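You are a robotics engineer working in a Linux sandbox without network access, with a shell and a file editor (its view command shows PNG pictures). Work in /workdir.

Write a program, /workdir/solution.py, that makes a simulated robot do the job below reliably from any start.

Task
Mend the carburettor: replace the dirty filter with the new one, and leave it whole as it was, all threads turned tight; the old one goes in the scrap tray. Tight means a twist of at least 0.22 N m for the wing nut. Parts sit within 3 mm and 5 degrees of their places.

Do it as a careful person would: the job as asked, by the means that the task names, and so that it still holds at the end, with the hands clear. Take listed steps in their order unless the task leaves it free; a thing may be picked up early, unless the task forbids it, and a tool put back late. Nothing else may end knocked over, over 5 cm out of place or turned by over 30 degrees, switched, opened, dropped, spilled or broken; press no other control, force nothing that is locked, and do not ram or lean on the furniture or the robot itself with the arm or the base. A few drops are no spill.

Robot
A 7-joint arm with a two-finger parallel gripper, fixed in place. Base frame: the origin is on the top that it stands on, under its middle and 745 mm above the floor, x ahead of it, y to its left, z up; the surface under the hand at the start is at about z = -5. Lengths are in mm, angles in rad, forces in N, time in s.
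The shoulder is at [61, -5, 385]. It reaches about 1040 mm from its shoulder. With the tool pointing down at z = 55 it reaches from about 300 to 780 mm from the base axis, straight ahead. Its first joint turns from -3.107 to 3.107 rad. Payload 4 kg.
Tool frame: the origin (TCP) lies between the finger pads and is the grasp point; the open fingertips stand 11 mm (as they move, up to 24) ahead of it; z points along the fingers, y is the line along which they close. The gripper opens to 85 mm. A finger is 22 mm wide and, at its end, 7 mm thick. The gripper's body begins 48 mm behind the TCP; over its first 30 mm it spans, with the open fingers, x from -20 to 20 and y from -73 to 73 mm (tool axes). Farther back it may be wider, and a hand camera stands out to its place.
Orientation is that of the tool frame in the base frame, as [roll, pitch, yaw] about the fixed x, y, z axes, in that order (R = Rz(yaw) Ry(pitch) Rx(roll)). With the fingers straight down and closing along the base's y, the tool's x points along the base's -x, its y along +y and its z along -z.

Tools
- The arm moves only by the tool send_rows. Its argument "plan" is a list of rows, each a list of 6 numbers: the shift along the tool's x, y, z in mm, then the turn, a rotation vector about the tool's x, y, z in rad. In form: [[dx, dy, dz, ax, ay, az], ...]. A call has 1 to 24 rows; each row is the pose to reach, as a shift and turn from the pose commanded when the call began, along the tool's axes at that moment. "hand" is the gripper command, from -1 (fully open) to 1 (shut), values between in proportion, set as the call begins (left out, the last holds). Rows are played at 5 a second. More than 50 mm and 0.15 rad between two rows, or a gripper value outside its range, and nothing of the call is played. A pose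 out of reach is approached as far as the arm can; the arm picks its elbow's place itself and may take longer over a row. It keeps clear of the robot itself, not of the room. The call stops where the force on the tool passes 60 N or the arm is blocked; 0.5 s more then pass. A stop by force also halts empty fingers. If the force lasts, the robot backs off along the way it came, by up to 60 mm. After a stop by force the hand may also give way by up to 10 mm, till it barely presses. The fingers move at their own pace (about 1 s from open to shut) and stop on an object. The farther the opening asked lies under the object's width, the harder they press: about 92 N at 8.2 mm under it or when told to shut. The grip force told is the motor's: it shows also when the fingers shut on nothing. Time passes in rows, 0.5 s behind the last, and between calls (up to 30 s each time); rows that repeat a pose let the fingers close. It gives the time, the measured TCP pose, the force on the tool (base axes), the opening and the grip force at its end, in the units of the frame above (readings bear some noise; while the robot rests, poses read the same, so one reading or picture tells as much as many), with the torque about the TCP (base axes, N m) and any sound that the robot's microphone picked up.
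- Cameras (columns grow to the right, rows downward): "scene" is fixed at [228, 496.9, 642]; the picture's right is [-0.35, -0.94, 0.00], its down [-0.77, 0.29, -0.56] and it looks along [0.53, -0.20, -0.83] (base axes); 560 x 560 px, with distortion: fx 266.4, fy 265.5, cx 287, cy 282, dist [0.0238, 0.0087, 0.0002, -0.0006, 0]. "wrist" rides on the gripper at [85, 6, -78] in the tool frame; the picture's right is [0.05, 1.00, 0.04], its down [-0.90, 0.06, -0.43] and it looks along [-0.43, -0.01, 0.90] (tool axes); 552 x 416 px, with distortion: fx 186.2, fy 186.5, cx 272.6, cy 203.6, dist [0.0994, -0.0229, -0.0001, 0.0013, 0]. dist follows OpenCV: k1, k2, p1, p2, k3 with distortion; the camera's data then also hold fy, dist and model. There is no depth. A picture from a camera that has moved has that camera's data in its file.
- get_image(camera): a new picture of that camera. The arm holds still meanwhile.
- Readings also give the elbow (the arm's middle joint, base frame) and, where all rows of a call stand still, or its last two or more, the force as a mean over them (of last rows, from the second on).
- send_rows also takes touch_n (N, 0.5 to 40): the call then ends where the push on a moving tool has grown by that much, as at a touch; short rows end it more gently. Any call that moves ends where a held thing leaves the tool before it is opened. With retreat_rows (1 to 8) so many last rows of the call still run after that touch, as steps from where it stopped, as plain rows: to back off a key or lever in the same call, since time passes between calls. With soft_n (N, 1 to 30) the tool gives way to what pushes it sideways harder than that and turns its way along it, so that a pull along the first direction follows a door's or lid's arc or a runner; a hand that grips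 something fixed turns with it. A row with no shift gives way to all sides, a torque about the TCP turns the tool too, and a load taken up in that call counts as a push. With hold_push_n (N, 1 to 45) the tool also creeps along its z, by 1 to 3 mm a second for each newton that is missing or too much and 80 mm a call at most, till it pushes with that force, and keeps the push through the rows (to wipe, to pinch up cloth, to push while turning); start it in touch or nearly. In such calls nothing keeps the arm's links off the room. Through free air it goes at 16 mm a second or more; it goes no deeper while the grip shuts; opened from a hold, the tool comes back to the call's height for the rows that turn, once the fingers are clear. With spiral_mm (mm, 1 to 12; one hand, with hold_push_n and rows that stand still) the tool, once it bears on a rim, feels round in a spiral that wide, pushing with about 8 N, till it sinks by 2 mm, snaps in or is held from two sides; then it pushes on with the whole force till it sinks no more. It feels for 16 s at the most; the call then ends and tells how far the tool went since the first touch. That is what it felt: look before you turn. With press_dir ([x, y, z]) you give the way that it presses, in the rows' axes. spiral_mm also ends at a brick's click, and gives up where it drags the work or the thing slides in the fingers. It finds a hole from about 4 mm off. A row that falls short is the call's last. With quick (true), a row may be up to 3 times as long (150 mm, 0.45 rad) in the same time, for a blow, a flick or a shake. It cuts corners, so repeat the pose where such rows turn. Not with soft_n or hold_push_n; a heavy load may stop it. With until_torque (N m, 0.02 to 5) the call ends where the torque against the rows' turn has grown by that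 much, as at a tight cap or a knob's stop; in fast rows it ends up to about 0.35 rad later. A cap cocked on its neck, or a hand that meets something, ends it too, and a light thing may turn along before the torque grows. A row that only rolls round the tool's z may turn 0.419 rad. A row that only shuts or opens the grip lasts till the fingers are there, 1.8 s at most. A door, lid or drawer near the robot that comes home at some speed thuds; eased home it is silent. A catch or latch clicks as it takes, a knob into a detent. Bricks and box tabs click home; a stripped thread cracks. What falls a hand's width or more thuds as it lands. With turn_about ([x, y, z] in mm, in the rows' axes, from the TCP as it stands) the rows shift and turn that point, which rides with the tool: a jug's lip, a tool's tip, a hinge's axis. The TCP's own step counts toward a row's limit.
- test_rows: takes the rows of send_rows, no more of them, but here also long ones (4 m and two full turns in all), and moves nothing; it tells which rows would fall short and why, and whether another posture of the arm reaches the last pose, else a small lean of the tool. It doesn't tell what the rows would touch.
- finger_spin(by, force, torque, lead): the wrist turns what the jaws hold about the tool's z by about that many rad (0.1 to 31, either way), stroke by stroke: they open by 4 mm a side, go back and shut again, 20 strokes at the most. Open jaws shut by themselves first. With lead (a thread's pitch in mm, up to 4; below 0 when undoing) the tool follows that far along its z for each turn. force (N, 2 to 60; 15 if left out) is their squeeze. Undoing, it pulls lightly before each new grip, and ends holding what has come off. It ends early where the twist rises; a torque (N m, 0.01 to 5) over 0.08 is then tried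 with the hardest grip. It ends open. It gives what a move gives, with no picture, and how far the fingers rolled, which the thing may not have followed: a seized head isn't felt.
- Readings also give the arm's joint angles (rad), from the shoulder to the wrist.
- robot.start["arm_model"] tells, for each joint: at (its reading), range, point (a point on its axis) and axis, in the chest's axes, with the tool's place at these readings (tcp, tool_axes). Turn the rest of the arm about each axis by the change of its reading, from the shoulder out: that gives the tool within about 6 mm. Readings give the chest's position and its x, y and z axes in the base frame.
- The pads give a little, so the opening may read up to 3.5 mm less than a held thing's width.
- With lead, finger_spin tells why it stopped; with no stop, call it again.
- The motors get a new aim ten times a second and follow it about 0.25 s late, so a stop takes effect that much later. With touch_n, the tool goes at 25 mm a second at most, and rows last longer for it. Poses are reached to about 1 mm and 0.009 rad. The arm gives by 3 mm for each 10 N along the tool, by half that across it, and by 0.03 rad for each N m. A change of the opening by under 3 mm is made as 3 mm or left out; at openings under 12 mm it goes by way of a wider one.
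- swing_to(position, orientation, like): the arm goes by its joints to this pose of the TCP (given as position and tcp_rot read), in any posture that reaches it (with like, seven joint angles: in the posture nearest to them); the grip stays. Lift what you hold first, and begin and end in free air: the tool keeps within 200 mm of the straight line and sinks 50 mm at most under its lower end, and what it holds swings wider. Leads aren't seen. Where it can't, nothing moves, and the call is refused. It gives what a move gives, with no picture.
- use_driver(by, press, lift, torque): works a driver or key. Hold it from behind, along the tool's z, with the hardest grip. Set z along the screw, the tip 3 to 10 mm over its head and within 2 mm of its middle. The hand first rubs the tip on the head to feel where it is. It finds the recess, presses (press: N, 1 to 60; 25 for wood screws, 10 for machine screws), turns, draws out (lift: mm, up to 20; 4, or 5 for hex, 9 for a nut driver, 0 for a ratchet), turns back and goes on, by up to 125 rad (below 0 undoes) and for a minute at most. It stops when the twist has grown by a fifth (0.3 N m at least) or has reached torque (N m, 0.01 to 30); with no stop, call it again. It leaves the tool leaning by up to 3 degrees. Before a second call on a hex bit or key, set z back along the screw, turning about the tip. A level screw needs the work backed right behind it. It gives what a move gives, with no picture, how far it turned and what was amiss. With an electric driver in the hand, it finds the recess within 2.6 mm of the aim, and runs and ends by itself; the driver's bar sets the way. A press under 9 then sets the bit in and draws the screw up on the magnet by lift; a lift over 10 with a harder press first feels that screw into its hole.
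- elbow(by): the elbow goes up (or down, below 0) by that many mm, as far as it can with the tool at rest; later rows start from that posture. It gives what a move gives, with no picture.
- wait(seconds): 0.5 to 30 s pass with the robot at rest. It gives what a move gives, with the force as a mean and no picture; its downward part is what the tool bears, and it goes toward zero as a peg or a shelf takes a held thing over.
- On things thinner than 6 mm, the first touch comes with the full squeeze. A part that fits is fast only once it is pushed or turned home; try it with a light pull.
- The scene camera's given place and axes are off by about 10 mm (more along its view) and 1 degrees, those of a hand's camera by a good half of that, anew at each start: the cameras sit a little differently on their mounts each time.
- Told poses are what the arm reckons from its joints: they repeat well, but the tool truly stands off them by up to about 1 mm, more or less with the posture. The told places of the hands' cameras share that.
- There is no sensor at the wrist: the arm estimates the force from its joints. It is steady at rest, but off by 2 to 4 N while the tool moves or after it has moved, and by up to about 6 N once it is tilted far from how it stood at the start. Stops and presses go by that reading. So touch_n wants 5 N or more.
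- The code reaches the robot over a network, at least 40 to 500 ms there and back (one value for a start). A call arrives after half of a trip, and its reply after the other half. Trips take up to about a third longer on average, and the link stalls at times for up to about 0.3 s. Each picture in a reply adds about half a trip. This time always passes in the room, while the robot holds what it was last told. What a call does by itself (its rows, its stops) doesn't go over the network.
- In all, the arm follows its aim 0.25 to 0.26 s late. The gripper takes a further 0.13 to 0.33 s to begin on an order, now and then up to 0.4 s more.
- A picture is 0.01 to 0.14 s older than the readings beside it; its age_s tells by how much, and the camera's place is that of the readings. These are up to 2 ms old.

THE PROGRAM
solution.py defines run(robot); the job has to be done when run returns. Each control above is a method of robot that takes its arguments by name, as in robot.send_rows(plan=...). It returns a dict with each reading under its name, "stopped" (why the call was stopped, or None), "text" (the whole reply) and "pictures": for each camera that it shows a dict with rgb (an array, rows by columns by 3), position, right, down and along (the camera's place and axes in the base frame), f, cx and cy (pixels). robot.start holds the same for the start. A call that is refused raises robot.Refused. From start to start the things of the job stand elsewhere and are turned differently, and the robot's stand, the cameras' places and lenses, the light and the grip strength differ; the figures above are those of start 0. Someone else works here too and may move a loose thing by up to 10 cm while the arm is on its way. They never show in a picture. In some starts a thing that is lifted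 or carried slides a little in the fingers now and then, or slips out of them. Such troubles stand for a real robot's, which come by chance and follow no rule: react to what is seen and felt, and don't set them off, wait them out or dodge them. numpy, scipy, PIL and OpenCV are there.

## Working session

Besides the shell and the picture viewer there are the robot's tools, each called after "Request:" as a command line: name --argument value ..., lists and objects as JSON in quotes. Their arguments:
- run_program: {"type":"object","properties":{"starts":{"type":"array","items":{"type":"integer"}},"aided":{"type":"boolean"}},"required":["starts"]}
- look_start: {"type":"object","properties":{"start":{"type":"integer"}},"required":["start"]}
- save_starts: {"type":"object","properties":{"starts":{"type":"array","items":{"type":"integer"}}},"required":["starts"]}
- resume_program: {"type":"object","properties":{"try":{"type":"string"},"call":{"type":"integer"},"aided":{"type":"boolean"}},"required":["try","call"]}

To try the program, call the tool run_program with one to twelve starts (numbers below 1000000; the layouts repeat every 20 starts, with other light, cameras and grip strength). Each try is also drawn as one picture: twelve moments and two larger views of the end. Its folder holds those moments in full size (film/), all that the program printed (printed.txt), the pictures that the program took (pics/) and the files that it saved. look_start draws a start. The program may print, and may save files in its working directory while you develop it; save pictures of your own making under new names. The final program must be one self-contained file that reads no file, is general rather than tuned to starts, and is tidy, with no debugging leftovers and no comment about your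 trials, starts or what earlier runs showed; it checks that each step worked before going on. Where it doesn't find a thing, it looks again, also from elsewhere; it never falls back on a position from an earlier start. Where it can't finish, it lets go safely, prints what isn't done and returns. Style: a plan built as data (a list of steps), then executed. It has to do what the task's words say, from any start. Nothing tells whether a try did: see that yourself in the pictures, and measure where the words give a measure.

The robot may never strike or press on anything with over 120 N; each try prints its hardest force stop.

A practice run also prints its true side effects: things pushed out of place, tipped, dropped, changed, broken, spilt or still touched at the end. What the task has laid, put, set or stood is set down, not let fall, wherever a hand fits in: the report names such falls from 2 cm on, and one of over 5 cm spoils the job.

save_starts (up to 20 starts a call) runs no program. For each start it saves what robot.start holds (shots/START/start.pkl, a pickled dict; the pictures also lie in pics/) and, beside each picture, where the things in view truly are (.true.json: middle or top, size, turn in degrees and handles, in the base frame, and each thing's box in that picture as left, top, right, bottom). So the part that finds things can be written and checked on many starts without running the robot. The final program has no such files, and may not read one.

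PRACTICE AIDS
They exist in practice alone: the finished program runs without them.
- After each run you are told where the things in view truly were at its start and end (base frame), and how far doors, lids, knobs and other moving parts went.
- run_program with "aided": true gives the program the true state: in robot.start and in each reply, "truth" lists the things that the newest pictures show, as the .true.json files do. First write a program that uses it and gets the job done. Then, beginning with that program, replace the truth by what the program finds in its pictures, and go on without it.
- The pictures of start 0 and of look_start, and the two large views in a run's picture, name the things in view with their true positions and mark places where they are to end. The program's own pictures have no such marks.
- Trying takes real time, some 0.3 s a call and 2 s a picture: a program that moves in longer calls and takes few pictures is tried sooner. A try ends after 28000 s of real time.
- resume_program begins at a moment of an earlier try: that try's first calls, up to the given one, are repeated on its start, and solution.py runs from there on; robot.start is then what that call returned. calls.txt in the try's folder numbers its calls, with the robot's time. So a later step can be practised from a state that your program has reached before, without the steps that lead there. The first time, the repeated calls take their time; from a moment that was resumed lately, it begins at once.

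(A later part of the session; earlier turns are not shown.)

```bash
cd /workdir && cat src/i_job.py
```

```text
# ---------------------------------------------------------------------------------- the job

FOOT_HALF, FOOT_HEIGHT, BODY_HALF = (66.0, 47.0), 10.0, (50.0, 40.0)
PLATE_DEPTH, PLATE_LIP, PLATE_THICKNESS = 47.5, 6.0, 8.0
STUD_RISE, STUD_RADIUS = 9.0, 3.0
THREAD_PITCH, THREAD_LENGTH = 1.0, 7.0
NUT_SWING_OPENING = 44.0
TIGHT_TWIST = 1.0
HIGH_VIEW, CRUISE_CEILING = 400.0, 340.0


def apart(one, other):
    """How far two poses of a part are apart: level distance, height and angle."""
    return (length((one.p - other.p)[:2]), abs(one.p[2] - other.p[2]),
            max(abs(wrap(one.yaw - other.yaw, PI)), length(one.rot[:, 2] - other.rot[:, 2])))


def agree(one, other, distance, height, angle):
    return all(np.less(apart(one, other), (distance, height, angle)))


class Job:
    def __init__(self, robot):
        self.arm = Arm(robot)
        self.scene = self.seat = self.lid = self.tray = self.dirty = self.new = None
        self.nuts = []
        self.load = self.grip = self.held = None
        self.troubles = 0

    # ------------------------------------------------------------------------------ moving

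    def rise_for(self, goal, margin=16.0):
        """Go up as far as the way to a pose asks for; gives the height to arrive at."""
        arm = self.arm
        points = hand_points(arm.opening)
        if self.load:
            points = np.r_[points, self.held.out(self.load.foot())]
        rooms = {}
        for z in np.arange(goal.p[2], max(goal.p[2], CRUISE_CEILING) + 1, 10):
            way = arm.path(arm.aim.raised_to(max(z, arm.aim.p[2])), goal.raised_to(z), 12.0)
            rooms[z] = self.scene.clearance(np.vstack([p.out(points) for p in way]), self.load)
            if rooms[z] > margin:
                break
        z = max(rooms, key=lambda level: rooms[level] - 0.05 * level)
        if z > arm.aim.p[2] + 1:
            arm.move(arm.aim.raised_to(z), 20.0)
        return z

    def travel(self, goal, descend=True, margin=16.0):
        """Go up as far as needed, across, and gently down to a pose."""
        z = self.rise_for(goal, margin)
        self.arm.move(goal.raised_to(z), 20.0 if self.load else 35.0, exact=True)
        if descend and z > goal.p[2]:
            self.arm.move(goal, 5.0, touch_n=12.0)

    def look_at(self, point, height):
        vantage = self.scene.vantage(point, height, self.arm.eye)
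        self.travel(vantage)
        if self.arm.asked < WIDE_OPEN:
            self.arm.set_opening(WIDE_OPEN)
        return self.arm.look()

    def tour(self):
        """Places along the bench to look down on."""
        return [self.scene.bench.frame.out([x, y, 0])
                for x, y in ((-250, 0), (0, 60), (250, 0), (250, -220), (0, -220), (-250, -220))]

    # ------------------------------------------------------------------------------ handling

    def close_up(self, part):
        """A picture from above a part, or from beside the carburettor if it lies under that.

        After each trouble it is taken from a little elsewhere.
        """
        aside = 2.7 * self.scene.way_out(part, part.pose.p + oval(0, 10, 8)[0])
        aside += toward(2.4 * self.troubles) * min(12 * self.troubles, 30)
        return self.look_at(part.pose.p + aside, part.view_height)

    def sightings(self, part):
        """Pictures from above likely places of a part, each with a guess of its pose."""
        last, tried = part.pose, []
        views = (self.look_at(point, height) for point, height in
                 [(at_height(last.p, self.scene.bench.z), HIGH_VIEW - 100)]
                 + [(point, HIGH_VIEW - 50) for point in self.tour()])
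        spotted = (list(part.spot(view, self.scene)) for view in views)
        for guesses in chain([part.haunts(self.scene)], spotted):
            for guess in guesses:
                if not any(agree(guess, other, 6.0, 6.0, 0.15) for other in tried):
                    tried.append(guess)
                    part.pose = guess
                    with suppress(Trouble):
                        yield self.close_up(part), guess
                    part.pose = last

    def locate(self, part):
        """Find a part where it was last, or else around there, or else anywhere on the bench."""
        yaw = part.pose.yaw
        for view, guess in self.sightings(part):
            pose = part.measure(view, guess)
            if pose:
                reverse = abs(wrap(pose.yaw - yaw)) > PI / 2 and pose.tilt < PI / 4
                part.pose = pose.turned(pose.rot[:, 2] * PI * reverse)
                return
        raise Trouble(f"the {part.name} is nowhere to be seen")

    def choose(self, part, options, exact):
        """The grip and the place for a part that was just located.

        If no grip will do both here and there, the part is first shifted to a handier place.
        """
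        scene = self.scene
        grips = [grip for grip in part.grips() if not (exact and grip.rough)]
        grip, goal = scene.handling(part, grips, options)
        if grip is None:
            wanted = [g for g in grips if scene.best_place(part, g, options)[1]]
            grip, goal = scene.handling(part, part.grips(),
                                        scene.free_places(part, part.stance(), wanted))
            if grip and wanted:
                self.transfer(part, grip, goal)
            grips = [grip for grip in part.grips() if not (exact and grip.rough)]
            grip, goal = scene.handling(part, grips, options)
        if grip is None:
            raise Trouble(f"the hand has no room or reach for the {part.name}")
        return grip, goal

    def pick_up(self, part, grip):
        """Grip a part that was just located, and lift it."""
        arm, scene = self.arm, self.scene
        if part.pose.tilt < 0.03:
            part.pose = flat(part.pose.p, part.pose.yaw, part.pose.scale)
        tool = part.pose.carry(grip.tool)
        hand = tool.out(hand_points(grip.open_to))
        aside = scene.way_out(part, hand)
        upward = UP - tool.rot[:, 1] * tool.rot[2, 1]
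        arm.set_opening(grip.open_to)
        self.travel(tool.shifted(aside + upward * (20 if aside.any() else 45)))
        self.expect_in_place(part)
        if arm.glide(tool, 2.5, touch_n=8.0) and length(arm.tool.p - tool.p) > 2.5:
            arm.glide(tool.shifted(aside + upward * 20), 5.0)
            raise Trouble(f"the fingers meet something at the {part.name}")
        self.expect_in_place(part)
        arm.set_opening(grip.shut_to)
        if not arm.gripping or abs(arm.opening - grip.width) > (13 if grip.rough else 5):
            arm.set_opening(grip.open_to)
            arm.glide(tool.shifted(aside + upward * 20), 5.0)
            raise Trouble(f"the fingers miss the {part.name}")
        centred = part.pose.seen_from(tool)
        self.load, self.grip = part, grip
        self.held = centred.shifted((part.pose.seen_from(arm.tool).p - centred.p) * [1, 0, 1])
        aside = scene.way_out(part, np.r_[hand, part.pose.out(part.foot())])
        if aside.any():
            arm.move(tool.shifted(UP * 4))
            arm.move(tool.shifted(UP * 4 + aside), 4.0, touch_n=15.0)
        if arm.feel(tool.p[2] + part.hover + 6, 30.0):
            raise Trouble(f"the {part.name} doesn't come up")
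        self.sense_load()

    def expect_in_place(self, part):
        seen = part.track(self.arm.look(), part.pose, False)
        if seen is None or not agree(seen, part.pose, 3.5, 5.0, 0.07):
            raise Trouble(f"the {part.name} is no longer where it was")

    def sense_load(self):
        """See how the load sits in the fingers now."""
        arm, part = self.arm, self.load
        seen = part.track(arm.look(), arm.tool.carry(self.held), True) if arm.gripping else None
        if seen is None:
            raise Trouble(f"the {part.name} isn't seen in the fingers")
        before, part.pose, self.held = self.held, seen, seen.seen_from(arm.tool)
        if not agree(before, self.held, 12.0, 10.0, 0.15):
            raise Trouble(f"the {part.name} has slid far in the fingers")

    def bring_over(self, goal):
        """Hold the load just above its goal."""
        above = goal.shifted(UP * self.load.hover)
        self.rise_for(tool_for(above, self.held))
        self.sense_load()
        self.travel(tool_for(above, self.held), descend=False)
        self.sense_load()
        self.arm.move(tool_for(above, self.held).raised_to(self.arm.aim.p[2]), 10.0)
        for _ in range(4):
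            self.arm.move(tool_for(above, self.held), 5.0, exact=True, touch_n=10.0)
            self.sense_load()
            if agree(self.load.pose, above, 1.0, 3.0, 0.02):
                break

    def lower(self, goal, snug):
        """Lower the load till it bears, which must be at its goal's height.

        On the rim of a snug seat, it feels around for the way in.
        """
        arm, z = self.arm, tool_for(goal, self.held).p[2]
        slack = 2.5 if snug else 9.0
        arm.feel(z - 8)
        if snug and arm.tool.p[2] > z + slack:
            arm.play([arm.aim] * 2, hold_push_n=12.0, spiral_mm=4.0)
        if arm.tool.p[2] > z + slack + 1:
            raise Trouble(f"the {self.load.name} bears on something too soon")

    def release(self):
        arm, part = self.arm, self.load
        part.pose = arm.tool.carry(self.held)
        arm.set_opening(self.grip.open_to)
        self.load = None
        arm.move(arm.aim.shifted(UP * 45), 10.0)

    def put_down(self, goal, snug=False):
        self.bring_over(goal)
        self.lower(goal, snug)
        self.release()

    def transfer(self, part, grip, goal, snug=False):
        self.pick_up(part, grip)
        self.put_down(goal, snug)
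        self.locate(part)

    def parking_place(self, grip):
        """Where on the bare bench to set down the load, held with this grip."""
        part = self.load
        part.pose = self.arm.tool.carry(self.held)
        _, goal = self.scene.best_place(part, grip, self.scene.free_places(part, part.stance()))
        if goal is None:
            raise Trouble(f"there is no room for the {part.name}")
        return goal

    def park_load(self):
        """Set the load down level, however it sits in the fingers."""
        self.put_down(self.parking_place(replace(self.grip, tool=ORIGIN.seen_from(self.held))))

    def park_by_touch(self):
        """Set down a load that can't be seen, and let the bench level it."""
        tool = self.parking_place(self.grip).carry(self.grip.tool)
        self.travel(tool.shifted(UP * 70), margin=70.0)
        for force in (6.0, 18.0):
            self.arm.feel(tool.p[2] - 6, force)
        self.release()

    def park_on_the_spot(self):
        self.arm.feel(self.scene.bench.z + 15)
        self.release()

    def let_go(self):
        """Free the hand without letting anything fall, and raise it."""
        arm = self.arm
        for way in (self.park_load, self.park_by_touch, self.park_on_the_spot):
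            if self.load and arm.gripping:
                with suppress(Trouble):
                    way()
        if self.load:
            self.load.pose, self.load = arm.tool.carry(self.held), None
        if arm.squeeze > 6:
            arm.set_opening(min(arm.opening + 14, WIDE_OPEN))
        arm.glide(arm.aim.raised_to(max(arm.aim.p[2], 200.0)), 5.0, touch_n=20.0)

    # ------------------------------------------------------------------------------ threads

    def grip_level(self, nut):
        return self.seat.p[2] + nut.run_out + NUT_GRIP_HEIGHT

    def grip_on_stud(self, nut, way):
        """Put the open fingers around a nut on its stud; gives the length of the first stroke."""
        arm = self.arm
        end = azimuth(nut.stud) + way * PI / 2
        stroke = 0.6 + (way * (end - nut.pose.yaw) - 0.6) % PI
        tool = pointing_down(at_height(nut.stud, self.grip_level(nut)), end - way * stroke)
        arm.set_opening(NUT_SWING_OPENING)
        self.travel(tool.shifted(UP * 35))
        arm.move(tool, 4.0, exact=True, touch_n=10.0)
        return stroke

    def stroke(self, nut, angle, **options):
        """Shut the fingers on the nut's hub and turn it; tells whether its twist ended the turn."""
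        run_out = np.clip(nut.run_out + THREAD_PITCH * angle / (2 * PI), 0, THREAD_LENGTH)
        stopped = self.arm.roll(angle, run_out - nut.run_out, 0.0, **options)
        nut.run_out = run_out
        if stopped and "torque" not in stopped:
            raise Trouble(stopped)
        if not self.arm.gripping or abs(self.arm.opening - 2 * NUT_HUB_RADIUS) > 5:
            nut.missed = True
            raise Trouble(f"the fingers miss the {nut.name}")
        return bool(stopped)

    def swing_back(self, nut, angle):
        self.arm.set_opening(NUT_SWING_OPENING)
        stopped = self.arm.roll(angle, self.grip_level(nut) - self.arm.aim.p[2])
        if stopped:
            raise Trouble(stopped)

    def leave_on_stud(self, nut):
        self.load, nut.pose = None, nut.on_thread(self.arm.tool.yaw)
        self.arm.set_opening(NUT_SWING_OPENING)
        self.arm.move(self.arm.aim.shifted(UP * 35), 10.0)

    def thread_holds(self):
        """Try the gripped nut with a light pull."""
        arm, before = self.arm, self.arm.aim
        level = arm.tool.p[2]
        arm.feel(before.p[2] + 8, 10.0)
        holds = arm.gripping and arm.tool.p[2] < level + 2.5
        if holds:
            arm.glide(before)
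        return holds

    def unscrew(self, nut):
        arm = self.arm
        angle = self.grip_on_stud(nut, 1)
        for _ in range(24):
            self.stroke(nut, angle)
            held = nut.on_thread(arm.tool.yaw).seen_from(arm.tool)
            if nut.run_out > 2 * THREAD_PITCH and not self.thread_holds():
                self.load, self.grip, self.held = nut, next(nut.grips()), held
                return
            angle = PI
            self.swing_back(nut, -angle)
        raise Trouble(f"the {nut.name} doesn't come off")

    def stand_up(self, nut):
        upright = self.scene.free_places(nut, nut_stance(False, nut.pose.scale))
        self.transfer(nut, *self.choose(nut, upright, True))
        if nut.lying:
            raise Trouble(f"the {nut.name} lies on its side")

    def start_thread(self, nut):
        """Set a nut on its stud and turn it on till the thread holds."""
        arm = self.arm
        nut.run_out = THREAD_LENGTH
        on_tip = nut.on_thread(azimuth(nut.stud) + PI / 2)
        self.pick_up(nut, self.choose(nut, [Places(on_tip)], True)[0])
        if self.held.rot[0, 0] < 0:
            self.held = self.held.turned(UP * PI)
        for nudge in either_way(1.5, 1):
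            goal = on_tip.shifted(on_tip.rot[:, 0] * nudge)
            self.bring_over(goal)
            self.lower(goal, False)
            arm.glide(arm.aim.shifted(-UP * 1.2))
            stopped = arm.roll(-PI - 0.6, -0.6 * THREAD_PITCH, pace=0.14, about=nut.stud)
            if not stopped and self.thread_holds():
                nut.run_out += min(arm.tool.p[2] - self.grip_level(nut), 0)
                self.leave_on_stud(nut)
                return
        raise Trouble(f"the {nut.name} doesn't take the thread")

    def run_down(self, nut):
        """Turn a threaded nut down to the lid and tighten it."""
        arm = self.arm
        angle = self.grip_on_stud(nut, -1)
        end = arm.aim.yaw - angle
        for _ in range(24):
            if self.stroke(nut, -angle, pace=0.14, until_torque=0.5) and self.tighten():
                self.leave_on_stud(nut)
                return
            remaining = wrap(arm.aim.yaw - end - PI / 2) + PI / 2
            angle = remaining + PI * (remaining < 0.6)
            self.swing_back(nut, angle - remaining)
        raise Trouble(f"the {nut.name} doesn't come tight")

    def tighten(self):
        """Turn on by small steps; tells whether the nut then resists firmly."""
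        for _ in range(20):
            self.arm.roll(-0.04)
            if self.arm.twist > TIGHT_TWIST:
                return True
        return False

    # ------------------------------------------------------------------------------ the steps

    def find_carburettor(self):
        arm = self.arm
        heading = float(azimuth(arm.tool.p))
        arm.move(arm.aim.raised_to(max(arm.aim.p[2], 350.0)))
        for swing in (0.0, -0.6, 0.6, -1.2, 1.2):
            place = at_height(SHOULDER, 350.0) + toward(heading + swing) * 540
            arm.move(pointing_down(place, heading + swing, 0.2))
            arm.unwind()
            score, self.seat = spot_lid(arm.look(), LID_HEIGHT)
            if score > 0.5:
                return
        raise Trouble("the carburettor is nowhere to be seen")

    def sight_lid(self, stations):
        """Marks of the lid from camera places (x, y, height in its axes, and a turn of the hand)."""
        marks = []
        for *place, swing in stations:
            camera = pointing_down(self.seat.out(place), azimuth(self.seat.p) + swing)
            self.arm.move(replace(camera, p=camera.out(-self.arm.eye)))
            view = self.arm.look()
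            score, pose = match_stripes(view, self.seat, 40, np.arange(-2, 3) * 0.02,
                                        np.arange(0.82, 1.19, 0.03))
            if score > 0.45:
                marks.append(fit_lid(view, pose, freedom(10, 10, 0.02, 0.1))[1])
        if len(marks) < len(stations) - 1:
            raise Trouble("the lid's stripes aren't seen clearly")
        return marks

    def calibrate(self, marks, height_free):
        """Fit the lid's pose and the camera's mount to the marks from several pictures."""
        self.seat, self.arm.mount = adjust(self.seat, marks, freedom(20, height_free, 0, 0.1, 0.04),
                                           np.array([6, 6, 8, 0.012, 0.012, 0.012]))

    def measure_carburettor(self):
        """Find the lid's exact seat, and with it how the camera truly sits on the hand."""
        arm = self.arm
        if self.seat.rot[:, 1] @ toward(azimuth(self.seat.p)) < 0:
            self.seat = self.seat.turned(UP * PI)
        marks = self.sight_lid([(50, 10, 220, -1.4), (-50, 10, 220, 1.4), (0, 50, 190, 0.0)])
        self.calibrate(marks, 10.0)

        over_knob = KNOB_HEIGHT * self.seat.scale + tip_reach(14.0)
        arm.set_opening(14.0)
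        arm.move(pointing_down(self.seat.p + UP * (over_knob + 30), self.seat.yaw + PI / 2), 20.0)
        touches = []
        while len(touches) < 2 or abs(touches[-1] - touches[-2]) > 1.5:
            if len(touches) > 4 or not arm.feel(self.seat.p[2] + over_knob - 25):
                raise Trouble("the lid's knob isn't felt")
            touches.append(arm.tool.p[2])
            arm.glide(arm.aim.shifted(UP * 6))
        self.seat = self.seat.raised_to(np.mean(touches[-2:]) - over_knob)
        self.calibrate(marks, 0.0)
        arm.move(arm.aim.shifted(UP * 20))
        arm.set_opening(WIDE_OPEN)

        marks += self.sight_lid([(70, 45, 140, -0.5), (45, -20, 145, -2.0), (0, -10, 150, 0.0),
                                 (-70, 45, 140, 0.5), (-45, -20, 145, 2.0)])
        self.calibrate(marks, 0.0)
        misses = np.concatenate([m.misses(self.seat, arm.mount) for m in marks])
        if np.median(np.abs(misses)) > 0.8:
            raise Trouble("the pictures of the lid don't agree")

    def filter_seat(self):
        return replace(self.seat, p=self.seat.out([0, 0, RING_HEIGHT - PLATE_DEPTH]))

    def survey_bench(self):
        """Find the tray, the new filter and the bare bench."""
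        seat = self.seat
        self.lid, self.dirty = Lid(seat), Filter("dirty filter", self.filter_seat(), False)
        bench = Bench(flat(seat.out([0, 0, -LID_HEIGHT]), seat.yaw))
        base = replace(seat, p=bench.frame.p)
        plate = Thing("plate", replace(seat, p=seat.out(-UP * PLATE_DEPTH)), (LID_SPINE, 0),
                      LID_RADIUS, PLATE_LIP, PLATE_THICKNESS)
        fixed = [Thing("foot", base, FOOT_HALF, 0.0, FOOT_HEIGHT),
                 Thing("body", base, BODY_HALF, 0.0, LID_HEIGHT - PLATE_DEPTH)]
        fixed += [Thing("stud", replace(seat, p=seat.out([x, 0, 0])), (0, 0), STUD_RADIUS,
                        STUD_RISE, PLATE_DEPTH) for x in (-STUD_OFFSET, STUD_OFFSET)]
        self.scene = Scene(bench, plate, [*fixed, self.lid, self.dirty])
        views = [self.look_at(point, HIGH_VIEW) for point in self.tour()]
        bench.learn_colour(views)

        self.tray = Thing("scrap tray", seat, (0, 0), 0.0, 0.0, TRAY_HEIGHT, TRAY_WALL, TRAY_FLOOR)
        self.note_tray(views)
        self.new = Filter("new filter", seat.raised_to(bench.z + RING_HEIGHT * seat.scale), True)
        found = [fit_ring(view, pose, freedom(10, 2, 0, 0.1))
                 for view in views for pose in self.new.spot(view, self.scene)]
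        if not found:
            raise Trouble("the new filter is nowhere to be seen")
        self.new.pose = best_of(found)[1]
        self.scene.things += [self.tray, self.new]
        bench.chart(views, self.scene.things)

    def note_tray(self, views):
        """Take the tray's outline from the picture that shows it most nearly from above."""
        found = [(length((tray[0].p - view.camera.p)[:2]), *tray)
                 for view in views for tray in spot_trays(view, self.scene.bench)]
        if not found:
            raise Trouble("the scrap tray isn't seen")
        _, self.tray.pose, self.tray.half = min(found, key=lambda f: f[0])

    def find_nuts(self):
        nuts = []
        for name, x in (("left wing nut", -STUD_OFFSET), ("right wing nut", STUD_OFFSET)):
            guess = Nut(name, replace(self.seat, p=self.seat.out([x, 0, NUT_HUB_HEIGHT])))
            pose = guess.measure(self.close_up(guess), guess.pose)
            if pose is None or not guess.at_stud(pose):
                raise Trouble(f"the {name} isn't seen")
            nuts.append(Nut(name, pose))
        self.nuts = nuts
        self.scene.things += nuts
        left, right = (nut.stud for nut in nuts)
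        self.seat = flat(at_height((left + right) / 2, self.seat.p[2]),
                         np.arctan2(*(right - left)[1::-1]), self.seat.scale)

    def lay_aside(self, part):
        """Bring a part that is loose on the carburettor to the bench."""
        self.locate(part)
        if part.pose.p[2] > self.scene.plate.pose.p[2]:
            places = self.scene.free_places(part, part.stance())
            self.transfer(part, *self.choose(part, places, False))
        if part.pose.p[2] > self.scene.plate.pose.p[2]:
            raise Trouble(f"the {part.name} doesn't lie on the bench")

    def take_off_nut(self, index):
        nut = self.nuts[index]
        self.locate(nut)
        if nut.at_stud(nut.pose):
            self.unscrew(nut)
            self.park_load()
        self.lay_aside(nut)

    def take_off_lid(self):
        self.lay_aside(self.lid)

    def in_tray(self, part):
        feet = part.pose.out(part.foot())
        return (self.tray.outside(feet).max() < 0
                and feet[:, 2].max() < self.scene.bench.z + TRAY_FLOOR + 10)

    def look_at_tray(self):
        try:
            self.note_tray([self.look_at(self.tray.pose.p, 300.0)])
        except Trouble:
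            self.note_tray([self.look_at(point, HIGH_VIEW) for point in self.tour()])

    def tray_places(self, part):
        floor = self.scene.bench.z + TRAY_FLOOR + part.below * part.pose.scale
        middle = flat(at_height(self.tray.pose.p, floor), self.tray.pose.yaw, part.pose.scale)
        shifts = grid(16, 16, 4).reshape(-1, 3) @ middle.rot.T
        margins = -self.tray.outside(middle.out(part.foot()) + shifts[:, None]).max(axis=1)
        merits = 10 * np.sqrt(np.maximum(margins - TRAY_WALL, 0))
        return [Places(middle.turned(UP * angle), shifts, merits) for angle in (0, PI)]

    def scrap_dirty_filter(self):
        self.look_at_tray()
        self.locate(self.dirty)
        if not self.in_tray(self.dirty):
            self.transfer(self.dirty, *self.choose(self.dirty, self.tray_places(self.dirty), False))
            self.look_at_tray()
        if not self.in_tray(self.dirty):
            raise Trouble("the dirty filter doesn't lie in the tray")

    def seat_part(self, part, seats):
        """Bring a part to its seat, unless it is there, and see that it sits right."""
        self.locate(part)
        if not agree(part.pose, seats[0], 2.0, 2.0, 0.025):
            self.transfer(part, *self.choose(part, [Places(s) for s in seats], True), snug=True)
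        if not agree(part.pose, seats[0], 2.0, 2.0, 0.025):
            raise Trouble(f"the {part.name} doesn't sit in its place")
        part.pose = seats[0]

    def fit_new_filter(self):
        self.seat_part(self.new, [self.filter_seat(), self.filter_seat().turned(UP * PI)])

    def put_on_lid(self):
        self.seat_part(self.lid, [self.seat])

    def screw_on_nut(self, index):
        nut = self.nuts[index]
        self.locate(nut)
        if nut.lying:
            self.stand_up(nut)
        if not nut.at_stud(nut.pose):
            self.start_thread(nut)
            self.locate(nut)
        if not nut.at_stud(nut.pose):
            raise Trouble(f"the {nut.name} isn't on its stud")
        self.run_down(nut)

    def stand_clear(self):
        self.look_at(self.seat.p, 280.0)


PLAN = [
    ("find the carburettor", Job.find_carburettor),
    ("measure the carburettor", Job.measure_carburettor),
    ("survey the bench", Job.survey_bench),
    ("find the wing nuts", Job.find_nuts),
    ("take off the left wing nut", Job.take_off_nut, 0),
    ("take off the right wing nut", Job.take_off_nut, 1),
    ("take off the lid", Job.take_off_lid),
    ("put the dirty filter in the scrap tray", Job.scrap_dirty_filter),
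    ("fit the new filter", Job.fit_new_filter),
    ("put the lid back", Job.put_on_lid),
    ("screw the left wing nut tight", Job.screw_on_nut, 0),
    ("screw the right wing nut tight", Job.screw_on_nut, 1),
    ("stand clear", Job.stand_clear),
]
ATTEMPTS = 8


def attempt(job, name, step, *arguments):
    """Do a step, freeing the hand and beginning it anew after a trouble; tells if it is done."""
    troubles = (Trouble, job.arm.robot.Refused)
    for count in range(ATTEMPTS):
        job.troubles = count
        try:
            step(job, *arguments)
            return True
        except troubles as trouble:
            print(f"{name}: {trouble}")
            with suppress(*troubles):
                job.let_go()
    return False


def run(robot):
    job = Job(robot)
    for index, entry in enumerate(PLAN):
        if not attempt(job, *entry):
            print("Not done: " + "; ".join(name for name, *_ in PLAN[index:]) + ".")
            return
    print("The filter is replaced and both wing nuts are tight.")
```

```bash
cd /workdir && cat dev/build.sh dev/hook.py dev/resume.py dev/data.py dev/ed.py dev/t.sh dev/e.sh dev/pics.py dev/x1.py
```

```text
#!/bin/bash
cd /workdir
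if [ "$1" = final ]; then cat src/*.py > solution.py; else cat src/*.py dev/hook.py "$@" > solution.py; fi
python3 -c "import solution"; rm -rf __pycache__


# ---- dev logging
import builtins, pickle, traceback, sys
np.set_printoptions(precision=1, suppress=True, linewidth=220)
def T(*a):
    with open('trace.txt','a') as f: builtins.print(*a,file=f)
def print(*a):
    builtins.print(*[str(x)[:90] for x in a]); T('!!',*a)
def P(p): return 'None' if p is None else '%s y%.1f t%.1f'%(p.p,np.degrees(p.yaw),np.degrees(p.tilt))
class Spy:
    def __init__(s,r): s.r=r; s.start=r.start; s.Refused=r.Refused; s.last=r.start; s.n=0; s.k=0; s.truth=[]; s.arm=None
    def __getattr__(s,name):
        def call(**kw):
            o=getattr(s.r,name)(**kw); s.n+=1
            fr=[f.name for f in traceback.extract_stack() if f.name not in ('call','play','follow','glide','w','<listcomp>')]
            tag='/'.join(fr[-3:])
            if name=='get_image':
                s.truth=o.get('truth',[])
                st={k:v for k,v in s.last.items() if k not in('pictures','truth')}
                with open('log.pkl','ab') as f: pickle.dump((tag,o,st,s.arm.mount.copy()),f)
                T('   c%d PIC %d'%(s.n,s.k),tag); s.k+=1
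            else:
                s.last=o
                extra=[l[:70] for l in o['text'].split('\n') if not l.startswith(('chest','elbow','time','position','tcp_rot','ft_force','moment','width','grip_force','joint','mean force','stops so'))]
                p=Pose(np.array(o['position']),Rotation.from_euler('xyz',o['tcp_rot']).as_matrix())
                T('   c%d'%s.n,tag,'t',o['time'],P(p),'F',o['ft_force'],'Mz',o['moment'][2],'w',o['width'],'g',o['grip_force'],'q7 %.2f el %d'%(o['joint angles'][6],o['elbow'][2]),*extra)
            return o
        return call
SPY=None
def _truth(part,p):
    nm={'lid':'air cleaner lid'}.get(part.name,'wing nut' if 'nut' in part.name else part.name)
    c=[t for t in SPY.truth if t['name']==nm and 'centre' in t]
    if not c: return ''
    t=min(c,key=lambda t:length(np.array(t['centre'])-p.p)); return 'TRUE %s y%s t%s z%s'%(t['centre'],t['yaw'],t['tilt'],t['foot_top_z'])
def _wrapm(cls,name):
    f=cls.__dict__[name]
    def w(self,view,guess,*a,**k):
        r=f(self,view,guess,*a,**k); T(' *',name,self.name,P(r),'d',None if r is None else r.p-guess.p,_truth(self,r or guess)); return r
    setattr(cls,name,w)
for c in (Lid,Filter,Nut):
    for n in ('measure','track'):
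        if n in c.__dict__: _wrapm(c,n)
def _wrapf(name):
    f=globals()[name]
    def w(*a,**k):
        r=f(*a,**k); T('     ',name,'%.2f'%r[0]); return r
    globals()[name]=w
for n in ('find_bore','fit_ring'): _wrapf(n)
_mn=match_nuts
def match_nuts(*a):
    r=_mn(*a); T('      match_nuts',a[3],a[4],'%.2f'%r[0][0],P(r[0][1])); return r
_pu=Job.pick_up
def w(self,part,grip):
    T(' * pick_up',part.name,'rough',grip.rough,'cost %.1f'%grip.cost,'tool',P(part.pose.carry(grip.tool))); return _pu(self,part,grip)
Job.pick_up=w
_lower=Job.lower
def w(self,goal,*a,**k):
    T(' * lower',self.load.name,'goal',P(goal),'tool z %.1f'%tool_for(goal,self.held).p[2]); return _lower(self,goal,*a,**k)
Job.lower=w
_attempt=attempt
def attempt(job,name,*a):
    SPY.arm=job.arm; T('=====',name,'call',SPY.n)
    try:
        r=job.arm.robot; job.arm.robot=None
        import types; m=types.ModuleType('S'); m.__dict__.update(globals()); sys.modules['S']=m
        for v in list(globals().values()):
            if isinstance(v,type) and v.__module__==Job.__module__ and v is not Job: v.__module__='S'
        Job.__module__='S'
        with open('job_%d.pkl'%SPY.n,'wb') as f: pickle.dump(job,f)
    except Exception as e: T('pickle',e)
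    job.arm.robot=r
    ok=_attempt(job,name,*a)
    if 'measure' in name or 'find the wing' in name: T(' * seat',P(job.seat),'s %.3f'%job.seat.scale,job.arm.mount[:3],job.arm.mount[3:]*1000)
    return ok
_run=run
def run(robot):
    global SPY
    SPY=Spy(robot)
    try: _run(SPY)
    except Exception: T(traceback.format_exc()); raise


# ---- dev resume
def restore(robot,path):
    global SPY
    SPY=Spy(robot)
    import types; m=types.ModuleType('S'); m.__dict__.update(globals()); sys.modules['S']=m
    old=pickle.load(open('/workdir/runs/'+path,'rb'))
    if 'wrist' not in robot.start.get('pictures',{}):
        SPY.start=dict(robot.start,pictures=robot.get_image(camera='wrist')['pictures'])
    if 'position' not in SPY.start: SPY.start=dict(robot.wait(seconds=0.5),pictures=SPY.start['pictures'])
    SPY.last=SPY.start
    job=Job(SPY); SPY.arm=job.arm; job.arm.mount=old.arm.mount; job.arm.asked=job.arm.opening-1
    for k in ('seat','lid','tray','dirty','new','nuts','scene'): setattr(job,k,getattr(old,k))
    for p in [job.lid,job.dirty,job.new,*job.nuts]:
        for k in ('hover','view_height'): p.__dict__.pop(k,None)
    if not hasattr(job.scene,'plate'):
        sc=job.scene; sc.plate=sc.things[0]; sc.plate.below=PLATE_THICKNESS; base=replace(job.seat,p=sc.bench.frame.p)
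        sc.things+=[Thing("foot", base, FOOT_HALF, 0.0, FOOT_HEIGHT),Thing("body", base, BODY_HALF, 0.0, LID_HEIGHT - PLATE_DEPTH)]
    return job
def go_on(job,first,last=99):
    for e in PLAN[first:last]:
        if not attempt(job,*e): print('FAILED',e[0]); return
    print('done')
def guarded(f):
    def run(robot):
        try: f(robot)
        except Exception: T(traceback.format_exc()); raise
    return run
def true_nut(near):
    return min([t for t in SPY.truth if t['name']=='wing nut'],key=lambda t:length((np.array(t['centre'])-near)[:2]))
import sys,glob,pickle,numpy as np,types,os
sys.path.insert(0,'/workdir/dev')
from mont import mont
np.set_printoptions(precision=2,suppress=True,linewidth=200)
S=types.ModuleType('S'); sys.modules['S']=S
for f in sorted(glob.glob('/workdir/src/*.py')): exec(compile(open(f).read(),f,'exec'),S.__dict__)
globals().update({k:v for k,v in S.__dict__.items() if not k.startswith('__')})
def load(run):
    out=[]
    with open(f'{run}/log.pkl','rb') as f:
        while True:
            try: e=pickle.load(f)
            except EOFError: break
            out+= e if isinstance(e,list) else [e]
    vs=[]
    for e in out:
        tag,o,st=e[:3]
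        if 'wrist' not in o['pictures']: continue
        v=View(o['pictures']['wrist'],Pose(np.array(st['position'],float),Rotation.from_euler('xyz',st['tcp_rot']).as_matrix()),st['width'],e[3] if len(e)>3 else np.zeros(6))
        v.tag=tag; v.truth=o.get('truth',[]); v.st=st; vs.append(v)
    return vs
def tr(vs,name):
    if not isinstance(vs,list): vs=[vs]
    best=[]
    for v in vs:
        t=[t for t in v.truth if t['name']==name and 'centre' in t]
        if len(t)>len(best): best=t
    return best
def u8(x): return np.clip(x,0,255).astype(np.uint8)
SURV=sorted(glob.glob('/workdir/runs/01[01]_start*'),key=lambda s:int(s.split('start')[-1]))
def true_lid(vs):
    t=tr(vs,'air cleaner lid')[0]; s=t['size'][0]/190
    return flat([t['centre'][0],t['centre'][1],(t['centre'][2]+sum(t['foot_top_z']))/3-3.3*s],np.radians(t['yaw']),s)

CAL=pickle.load(open('/workdir/dev/cal.pkl','rb')) if os.path.exists('/workdir/dev/cal.pkl') else {}
def cal(r):
    vs=load(r); L,m=CAL[r]
    for v in vs: v.camera=v.mounted(m)
    if (L.p[:2]-[60,0])@L.rot[:2,1]<0: L=L.turned(UP*PI)
    return vs,L,L.p[2]-LID_HEIGHT*L.scale
def job_at(run,k=-1):
    fs=sorted(glob.glob(f'/workdir/runs/{run}/job_*.pkl'),key=lambda s:int(s.split('_')[-1][:-4]))
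    return pickle.load(open(fs[k],'rb'))
def draw(im,v,pts,col,z=1):
    for u in v.pixels(pts).reshape(-1,2): cv2.circle(im,tuple(int(round((c+.5)*z-.5)) for c in u),1,col,-1)
def chart_image(j,vs):
    B=j.scene.bench; P=B.points
    acc=np.zeros(P.shape); W=np.zeros(P.shape[:2])+1e-30
    for v in [v for v in vs if 'survey_bench' in v.tag]:
        w=v.shows(P)*np.exp(-length((P-v.camera.p)[...,:2])/15); acc+=v.sample(P)*w[...,None]; W+=w
    im=cv2.resize(u8(acc/W[...,None]),None,fx=2,fy=2)
    for m,c in ((B.room[0]>0,(0,255,0)),(B.space[7]==0,(255,255,0)),(B.space[16]==0,(255,0,255))):
        cv2.drawContours(im,cv2.findContours(cv2.resize(m.astype(np.uint8),None,fx=2,fy=2),cv2.RETR_LIST,1)[0],-1,c,1)
    for t in j.scene.things:
        m=t.outside(P)<0
        cv2.drawContours(im,cv2.findContours(cv2.resize(m.astype(np.uint8),None,fx=2,fy=2),cv2.RETR_LIST,1)[0],-1,(0,0,255),1)
    return im[::-1].copy()
def sub(f,a,b):
    f='/workdir/src/'+f; s=open(f).read(); assert s.count(a)==1,(f,a,s.count(a)); open(f,'w').write(s.replace(a,b))
def between(f,a,b,new):
    f='/workdir/src/'+f; s=open(f).read(); i=s.index(a); j=s.index(b,i+1) if b else len(s); open(f,'w').write(s[:i]+new+s[j:])
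#!/bin/bash
# t.sh run from to
awk -v a=$2 -v b=$3 '/^   c[0-9]+ /{n=substr($1,2)+0} n>=a&&n<=b' /workdir/runs/$1/trace.txt | cut -c1-${4:-230}
#!/bin/bash
# e.sh run pattern before after
grep -vE "PIC|find_bore|match_nuts|fit_ring" /workdir/runs/$1/trace.txt | grep -m${5:-1} -B$3 -A${4:-0} -- "$2" | sed -E 's/ q7 [-0-9.]+ el [0-9]+//; s/stopped in row [0-9]+: the force on the tool changed.*/TOUCH/; s/; the commanded.*//; s/  +/ /g; s/\.0([],])/\1/g' | cut -c1-190; echo
import sys; sys.path.insert(0,'/workdir/dev')
from data import *
ims=[]
for a in sys.argv[1:]:
    if '_' in a: vs=load('/workdir/runs/'+a)
    else:
        im=u8(vs[int(a)].rgb).copy(); cv2.putText(im,a,(5,20),0,0.7,(0,255,0),2); ims.append(im)
mont(ims,'/tmp/m.png',3)
@guarded
def run(robot):
    job=restore(robot,'014_start0/job_183.pkl'); nut=job.nuts[1]; B=job.scene.bench
    nut.astray=True
    job.locate(nut)
    job.stand_up(nut)
```

```bash
cd /workdir && ls runs | tail -25; dev/e.sh 018_start17 "out of reach" 14 6 3; grep -n "out of reach" runs/018_start17/trace.txt | cut -c1-300; sed -n 1,3p runs/018_start17/calls.txt | cut -c1-300
```

```text
014_start3
014_start4
014_start6
015_start0
016_start0
017_start0
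017_start1
017_start2
017_start3
017_start4
017_start5
017_start6
017_start7
017_start8
017_start9
018_start10
018_start11
018_start12
018_start13
018_start14
018_start15
018_start16
018_start17
018_start18
018_start19
 c75 unscrew/stroke/roll t 164.8 [ 536.5 -142.8 146. ] y73.5 t0.2 F [-1.6, 1.1, 0.8] Mz 0.14 w 13.6 g 50.7
 c76 unscrew/thread_holds/feel t 166.2 [ 536.5 -142.8 146. ] y73.3 t0.2 F [-1.7, 1.3, 0.9] Mz 0.14 w 13.6 g 50.3 TOUCH
 c77 take_off_nut/unscrew/thread_holds t 167.3 [ 536.5 -142.8 146. ] y73.3 t0.2 F [-1.8, 1.4, 0.7] Mz 0.15 w 13.6 g 50.7
 c78 unscrew/swing_back/set_opening t 168.9 [ 536.5 -142.8 145.9] y73.2 t0.2 F [-1.8, 1.4, 0.9] Mz 0.12 w 44.4 g 0.1
 c79 unscrew/swing_back/roll t 172.8 [ 536.8 -143.4 146.3] y-106.9 t0.1 F [-2.4, -0.9, 1.9] Mz 0.15 w 44.4 g 0.0
 c80 unscrew/stroke/roll t 177.6 [ 536.5 -143.1 146.7] y73.3 t0.1 F [-0.3, 0.3, 1.8] Mz 0.05 w 13.6 g 51.2
 c81 unscrew/thread_holds/feel t 179.0 [ 536.5 -143.1 146.7] y73.1 t0.1 F [-0.2, 0.3, 1.5] Mz 0.05 w 13.6 g 51.3 TOUCH
 c82 take_off_nut/unscrew/thread_holds t 180.1 [ 536.5 -143.1 146.7] y73.1 t0.1 F [-0.3, 0.3, 1.4] Mz 0.05 w 13.6 g 51.2
 c83 unscrew/swing_back/set_opening t 181.5 [ 536.5 -143.1 146.7] y73.1 t0.1 F [-0.3, 0.2, 1.6] Mz 0.02 w 44.4 g 0.1
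 c84 unscrew/swing_back/roll t 185.3 [ 536.4 -143.5 146. ] y-106.8 t0.1 F [-2.2, -0.2, 1.7] Mz 0.12 w 44.4 g 0.2
 c85 unscrew/stroke/roll t 190.2 [ 536.7 -143.2 146.7] y73.4 t0.2 F [-0.8, -1.4, -0.1] Mz 0.13 w 13.6 g 50.9
 c86 unscrew/thread_holds/feel t 191.8 [ 536.4 -142.9 155.2] y73.2 t0.2 F [-0.5, -1.1, -0.5] Mz 0.1 w 13.6 g 50.8
 c87 bring_over/rise_for/move t 194.5 [ 536.3 -143.2 184.4] y73.2 t0.2 F [-2.4, -0.3, -0.1] Mz 0.2 w 13.6 g 50.7
 * track left wing nut [ 536. -143.2 168.3] y73.2 t0.1 d [0. 0. 0.] TRUE [536, -143, 168] y-106.0 t0 z[159, 177]
 c89 bring_over/travel/move t 197.1 [ 496.9 -268. 179. ] y22.2 t0.2 F [-1, -0.2, 0.3] Mz 0.15 w 13.6 g 50.9 out of reach, approached as far as the arm can: row 8 (row 8: joint 1 
!! take off the left wing nut: out of reach
 * track left wing nut [ 496.7 -267.8 162.9] y22.2 t0.1 d [0. 0. 0.] TRUE [497, -268, 163] y-157.0 t0 z[154, 172]
 c91 bring_over/travel/move t 199.5 [ 497. -268.9 177.8] y21.7 t0.3 F [-1.4, 0.3, 0.5] Mz 0.11 w 13.6 g 50.8 out of reach, approached as far as the arm can: row 1 (row 1: joint 1 
 c92 travel/rise_for/move t 202.3 [ 497.7 -269. 233.2] y21.8 t0.3 F [-0.5, -0.1, -0.4] Mz 0.23 w 13.6 g 51.4
 c93 park_by_touch/travel/move t 203.2 [ 497.7 -268.9 232.8] y21.8 t0.3 F [-0.5, -0.1, -0.6] Mz 0.23 w 13.6 g 50.8 out of reach, approached as far as the arm can: row 1 (row 1: joint 1 
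 c94 let_go/park_on_the_spot/feel t 208.6 [ 497.9 -269.2 173.2] y21.8 t0.3 F [-1.5, -0.8, 0.1] Mz 0.06 w 13.6 g 50.7
 c95 let_go/park_on_the_spot/feel t 212.3 [ 498. -269.3 141.8] y21.8 t0.3 F [-0.9, 0.7, 2.8] Mz 0.1 w 13.6 g 51.4 TOUCH
 c96 park_on_the_spot/release/set_opening t 213.8 [ 498. -269.3 141.7] y21.8 t0.3 F [-0.7, 0.7, 2.1] Mz 0.12 w 30.4 g 0.0
 c97 park_on_the_spot/release/move t 215.6 [ 497.8 -270. 187.1] y21.8 t0.3 F [-2.4, -0.5, 1.4] Mz 0.1 w 30.4 g 0.1

121:   c89 bring_over/travel/move t 197.1 [ 496.9 -268.   179. ] y22.2 t0.2 F [-1.0, -0.2, 0.3] Mz 0.15 w 13.6 g 50.9 q7 1.89 el 462 out of reach, approached as far as the arm can: row 8 (row 8: joint 1 
122:!! take off the left wing nut: out of reach
125:   c91 bring_over/travel/move t 199.5 [ 497.  -268.9  177.8] y21.7 t0.3 F [-1.4, 0.3, 0.5] Mz 0.11 w 13.6 g 50.8 q7 1.88 el 463 out of reach, approached as far as the arm can: row 1 (row 1: joint 1 
127:   c93 park_by_touch/travel/move t 203.2 [ 497.7 -268.9  232.8] y21.8 t0.3 F [-0.5, -0.1, -0.6] Mz 0.23 w 13.6 g 50.8 q7 1.83 el 518 out of reach, approached as far as the arm can: row 1 (row 1: joint 1 
162:   c112 look_at/travel/move t 240.5 [ 578.8 -251.5  177.6] y-153.8 t0.1 F [-1.7, -1.0, -0.9] Mz 0.35 w 84.8 g 0.0 q7 -1.46 el 459 out of reach, approached as far as the arm can: row 9 (row 9: joint 1 
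163:   c113 travel/rise_for/move t 241.9 [ 578.1 -249.8  218.6] y-153.4 t0.7 F [-1.1, 1.0, 2.3] Mz 0.05 w 84.8 g 0.0 q7 -1.48 el 501 out of reach, approached as far as the arm can: row 3 (row 3: joint 1 
164:!! take off the left wing nut: out of reach
264:   c156 look_at/travel/move t 311.3 [ 405.9 -260.    91.1] y2.7 t0.3 F [-2.1, 0.3, -0.1] Mz 0.19 w 85.2 g 0.1 q7 1.84 el 419 out of reach, approached as far as the arm can: row 5 (row 5: joint 1 
265:   c157 look_at/travel/move t 312.1 [ 405.4 -260.6   91.1] y3.2 t0.3 F [-1.2, -0.2, 0.1] Mz 0.04 w 85.2 g 0.0 q7 1.86 el 405 out of reach, approached as far as the arm can: row 1 (row 1: joint 1 
267:   c159 look_at/travel/move t 314.1 [ 407.5 -262.   101.9] y3.2 t0.3 F [-0.9, -0.5, 0.5] Mz 0.03 w 85.2 g 0.1 q7 1.85 el 406 out of reach, approached as far as the arm can: row 1 (row 1: joint 1 
269:   c161 look_at/travel/move t 317.4 [ 415.6 -272.4  254.7] y-0.1 t1.3 F [-2.9, 0.6, 0.5] Mz 0.07 w 85.2 g 0.2 q7 1.66 el 575 out of reach, approached as far as the arm can: row 1 (row 1: joint 1 
270:!! take off the left wing nut: out of reach
303:   c174 look_at/travel/move t 333.6 [ 434.2 -268.   129.2] y6.1 t0.2 F [-2.9, -0.3, -0.1] Mz 0.11 w 85.2 g 0.1 q7 1.81 el 434 out of reach, approached as far as the arm can: row 5 (row 5: joint 1 
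370:   c205 look_at/travel/move t 389.9 [ 420. -287.  255.] y-39.6 t4.3 F [-0.7, 0.1, 0.6] Mz 0.05 w 85.2 g 0.1 q7 1.00 el 563 out of reach, approached as far as the arm can: row 3 (row 3: joint 1 
371:!! take off the left wing nut: out of reach
394:   c216 look_at/travel/move t 405.1 [ 490.4 -279.1  169.8] y-91.9 t2.0 F [0.7, 1.0, 0.5] Mz -0.05 w 85.2 g 0.0 q7 -0.10 el 491 out of reach, approached as far as the arm can: row 9 (row 9: joint 1 
460:   c246 look_at/travel/move t 452.5 [ 438.8 -268.4  130.5] y-14.7 t0.3 F [-1.9, 0.4, 1.1] Mz 0.09 w 85.2 g 0.1 q7 1.42 el 457 out of reach, approached as far as the arm can: row 3 (row 3: joint 1 
468:   c250 look_at/travel/move t 458.5 [ 434.4 -266.9  140.8] y1.1 t0.3 F [-0.9, 0.5, 1.3] Mz 0.1 w 85.2 g 0.1 q7 1.72 el 462 out of reach, approached as far as the arm can: row 6 (row 6: joint 1 
470:   c252 look_at/travel/move t 461.5 [ 440.  -274.1  254. ] y-1.2 t1.1 F [-2.5, 0.1, 2.0] Mz 0.01 w 85.2 g 0.0 q7 1.54 el 584 out of reach, approached as far as the arm can: row 1 (row 1: joint 1 
471:!! take off the left wing nut: out of reach
576:   c297 look_at/travel/move t 535.8 [ 447.6 -291.2  254.7] y-37.1 t5.9 F [-0.1, 0.3, 1.0] Mz 0.15 w 85.2 g 0.2 q7 0.99 el 566 out of reach, approached as far as the arm can: row 3 (row 3: joint 1 
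577:!! take off the left wing nut: out of reach
598:   c306 look_at/travel/move t 547.5 [ 437.3 -268.3  159.1] y-25.8 t0.1 F [-1.2, -1.2, 1.9] Mz 0.0 w 85.2 g 0.0 q7 1.23 el 477 out of reach, approached as far as the arm can: row 2 (row 2: joint 1 
682:   c342 look_at/travel/move t 600.5 [ 413.2 -278.9  254.7] y-39.4 t1.8 F [-0.4, 0.5, -0.4] Mz 0.11 w 85.2 g 0.1 q7 0.96 el 591 out of reach, approached as far as the arm can: row 1 (row 1: joint 1 
683:!! take off the left wing nut: out of reach
1 1.0 s send_rows
2 6.2 s send_rows
3 6.4 s get_image
```

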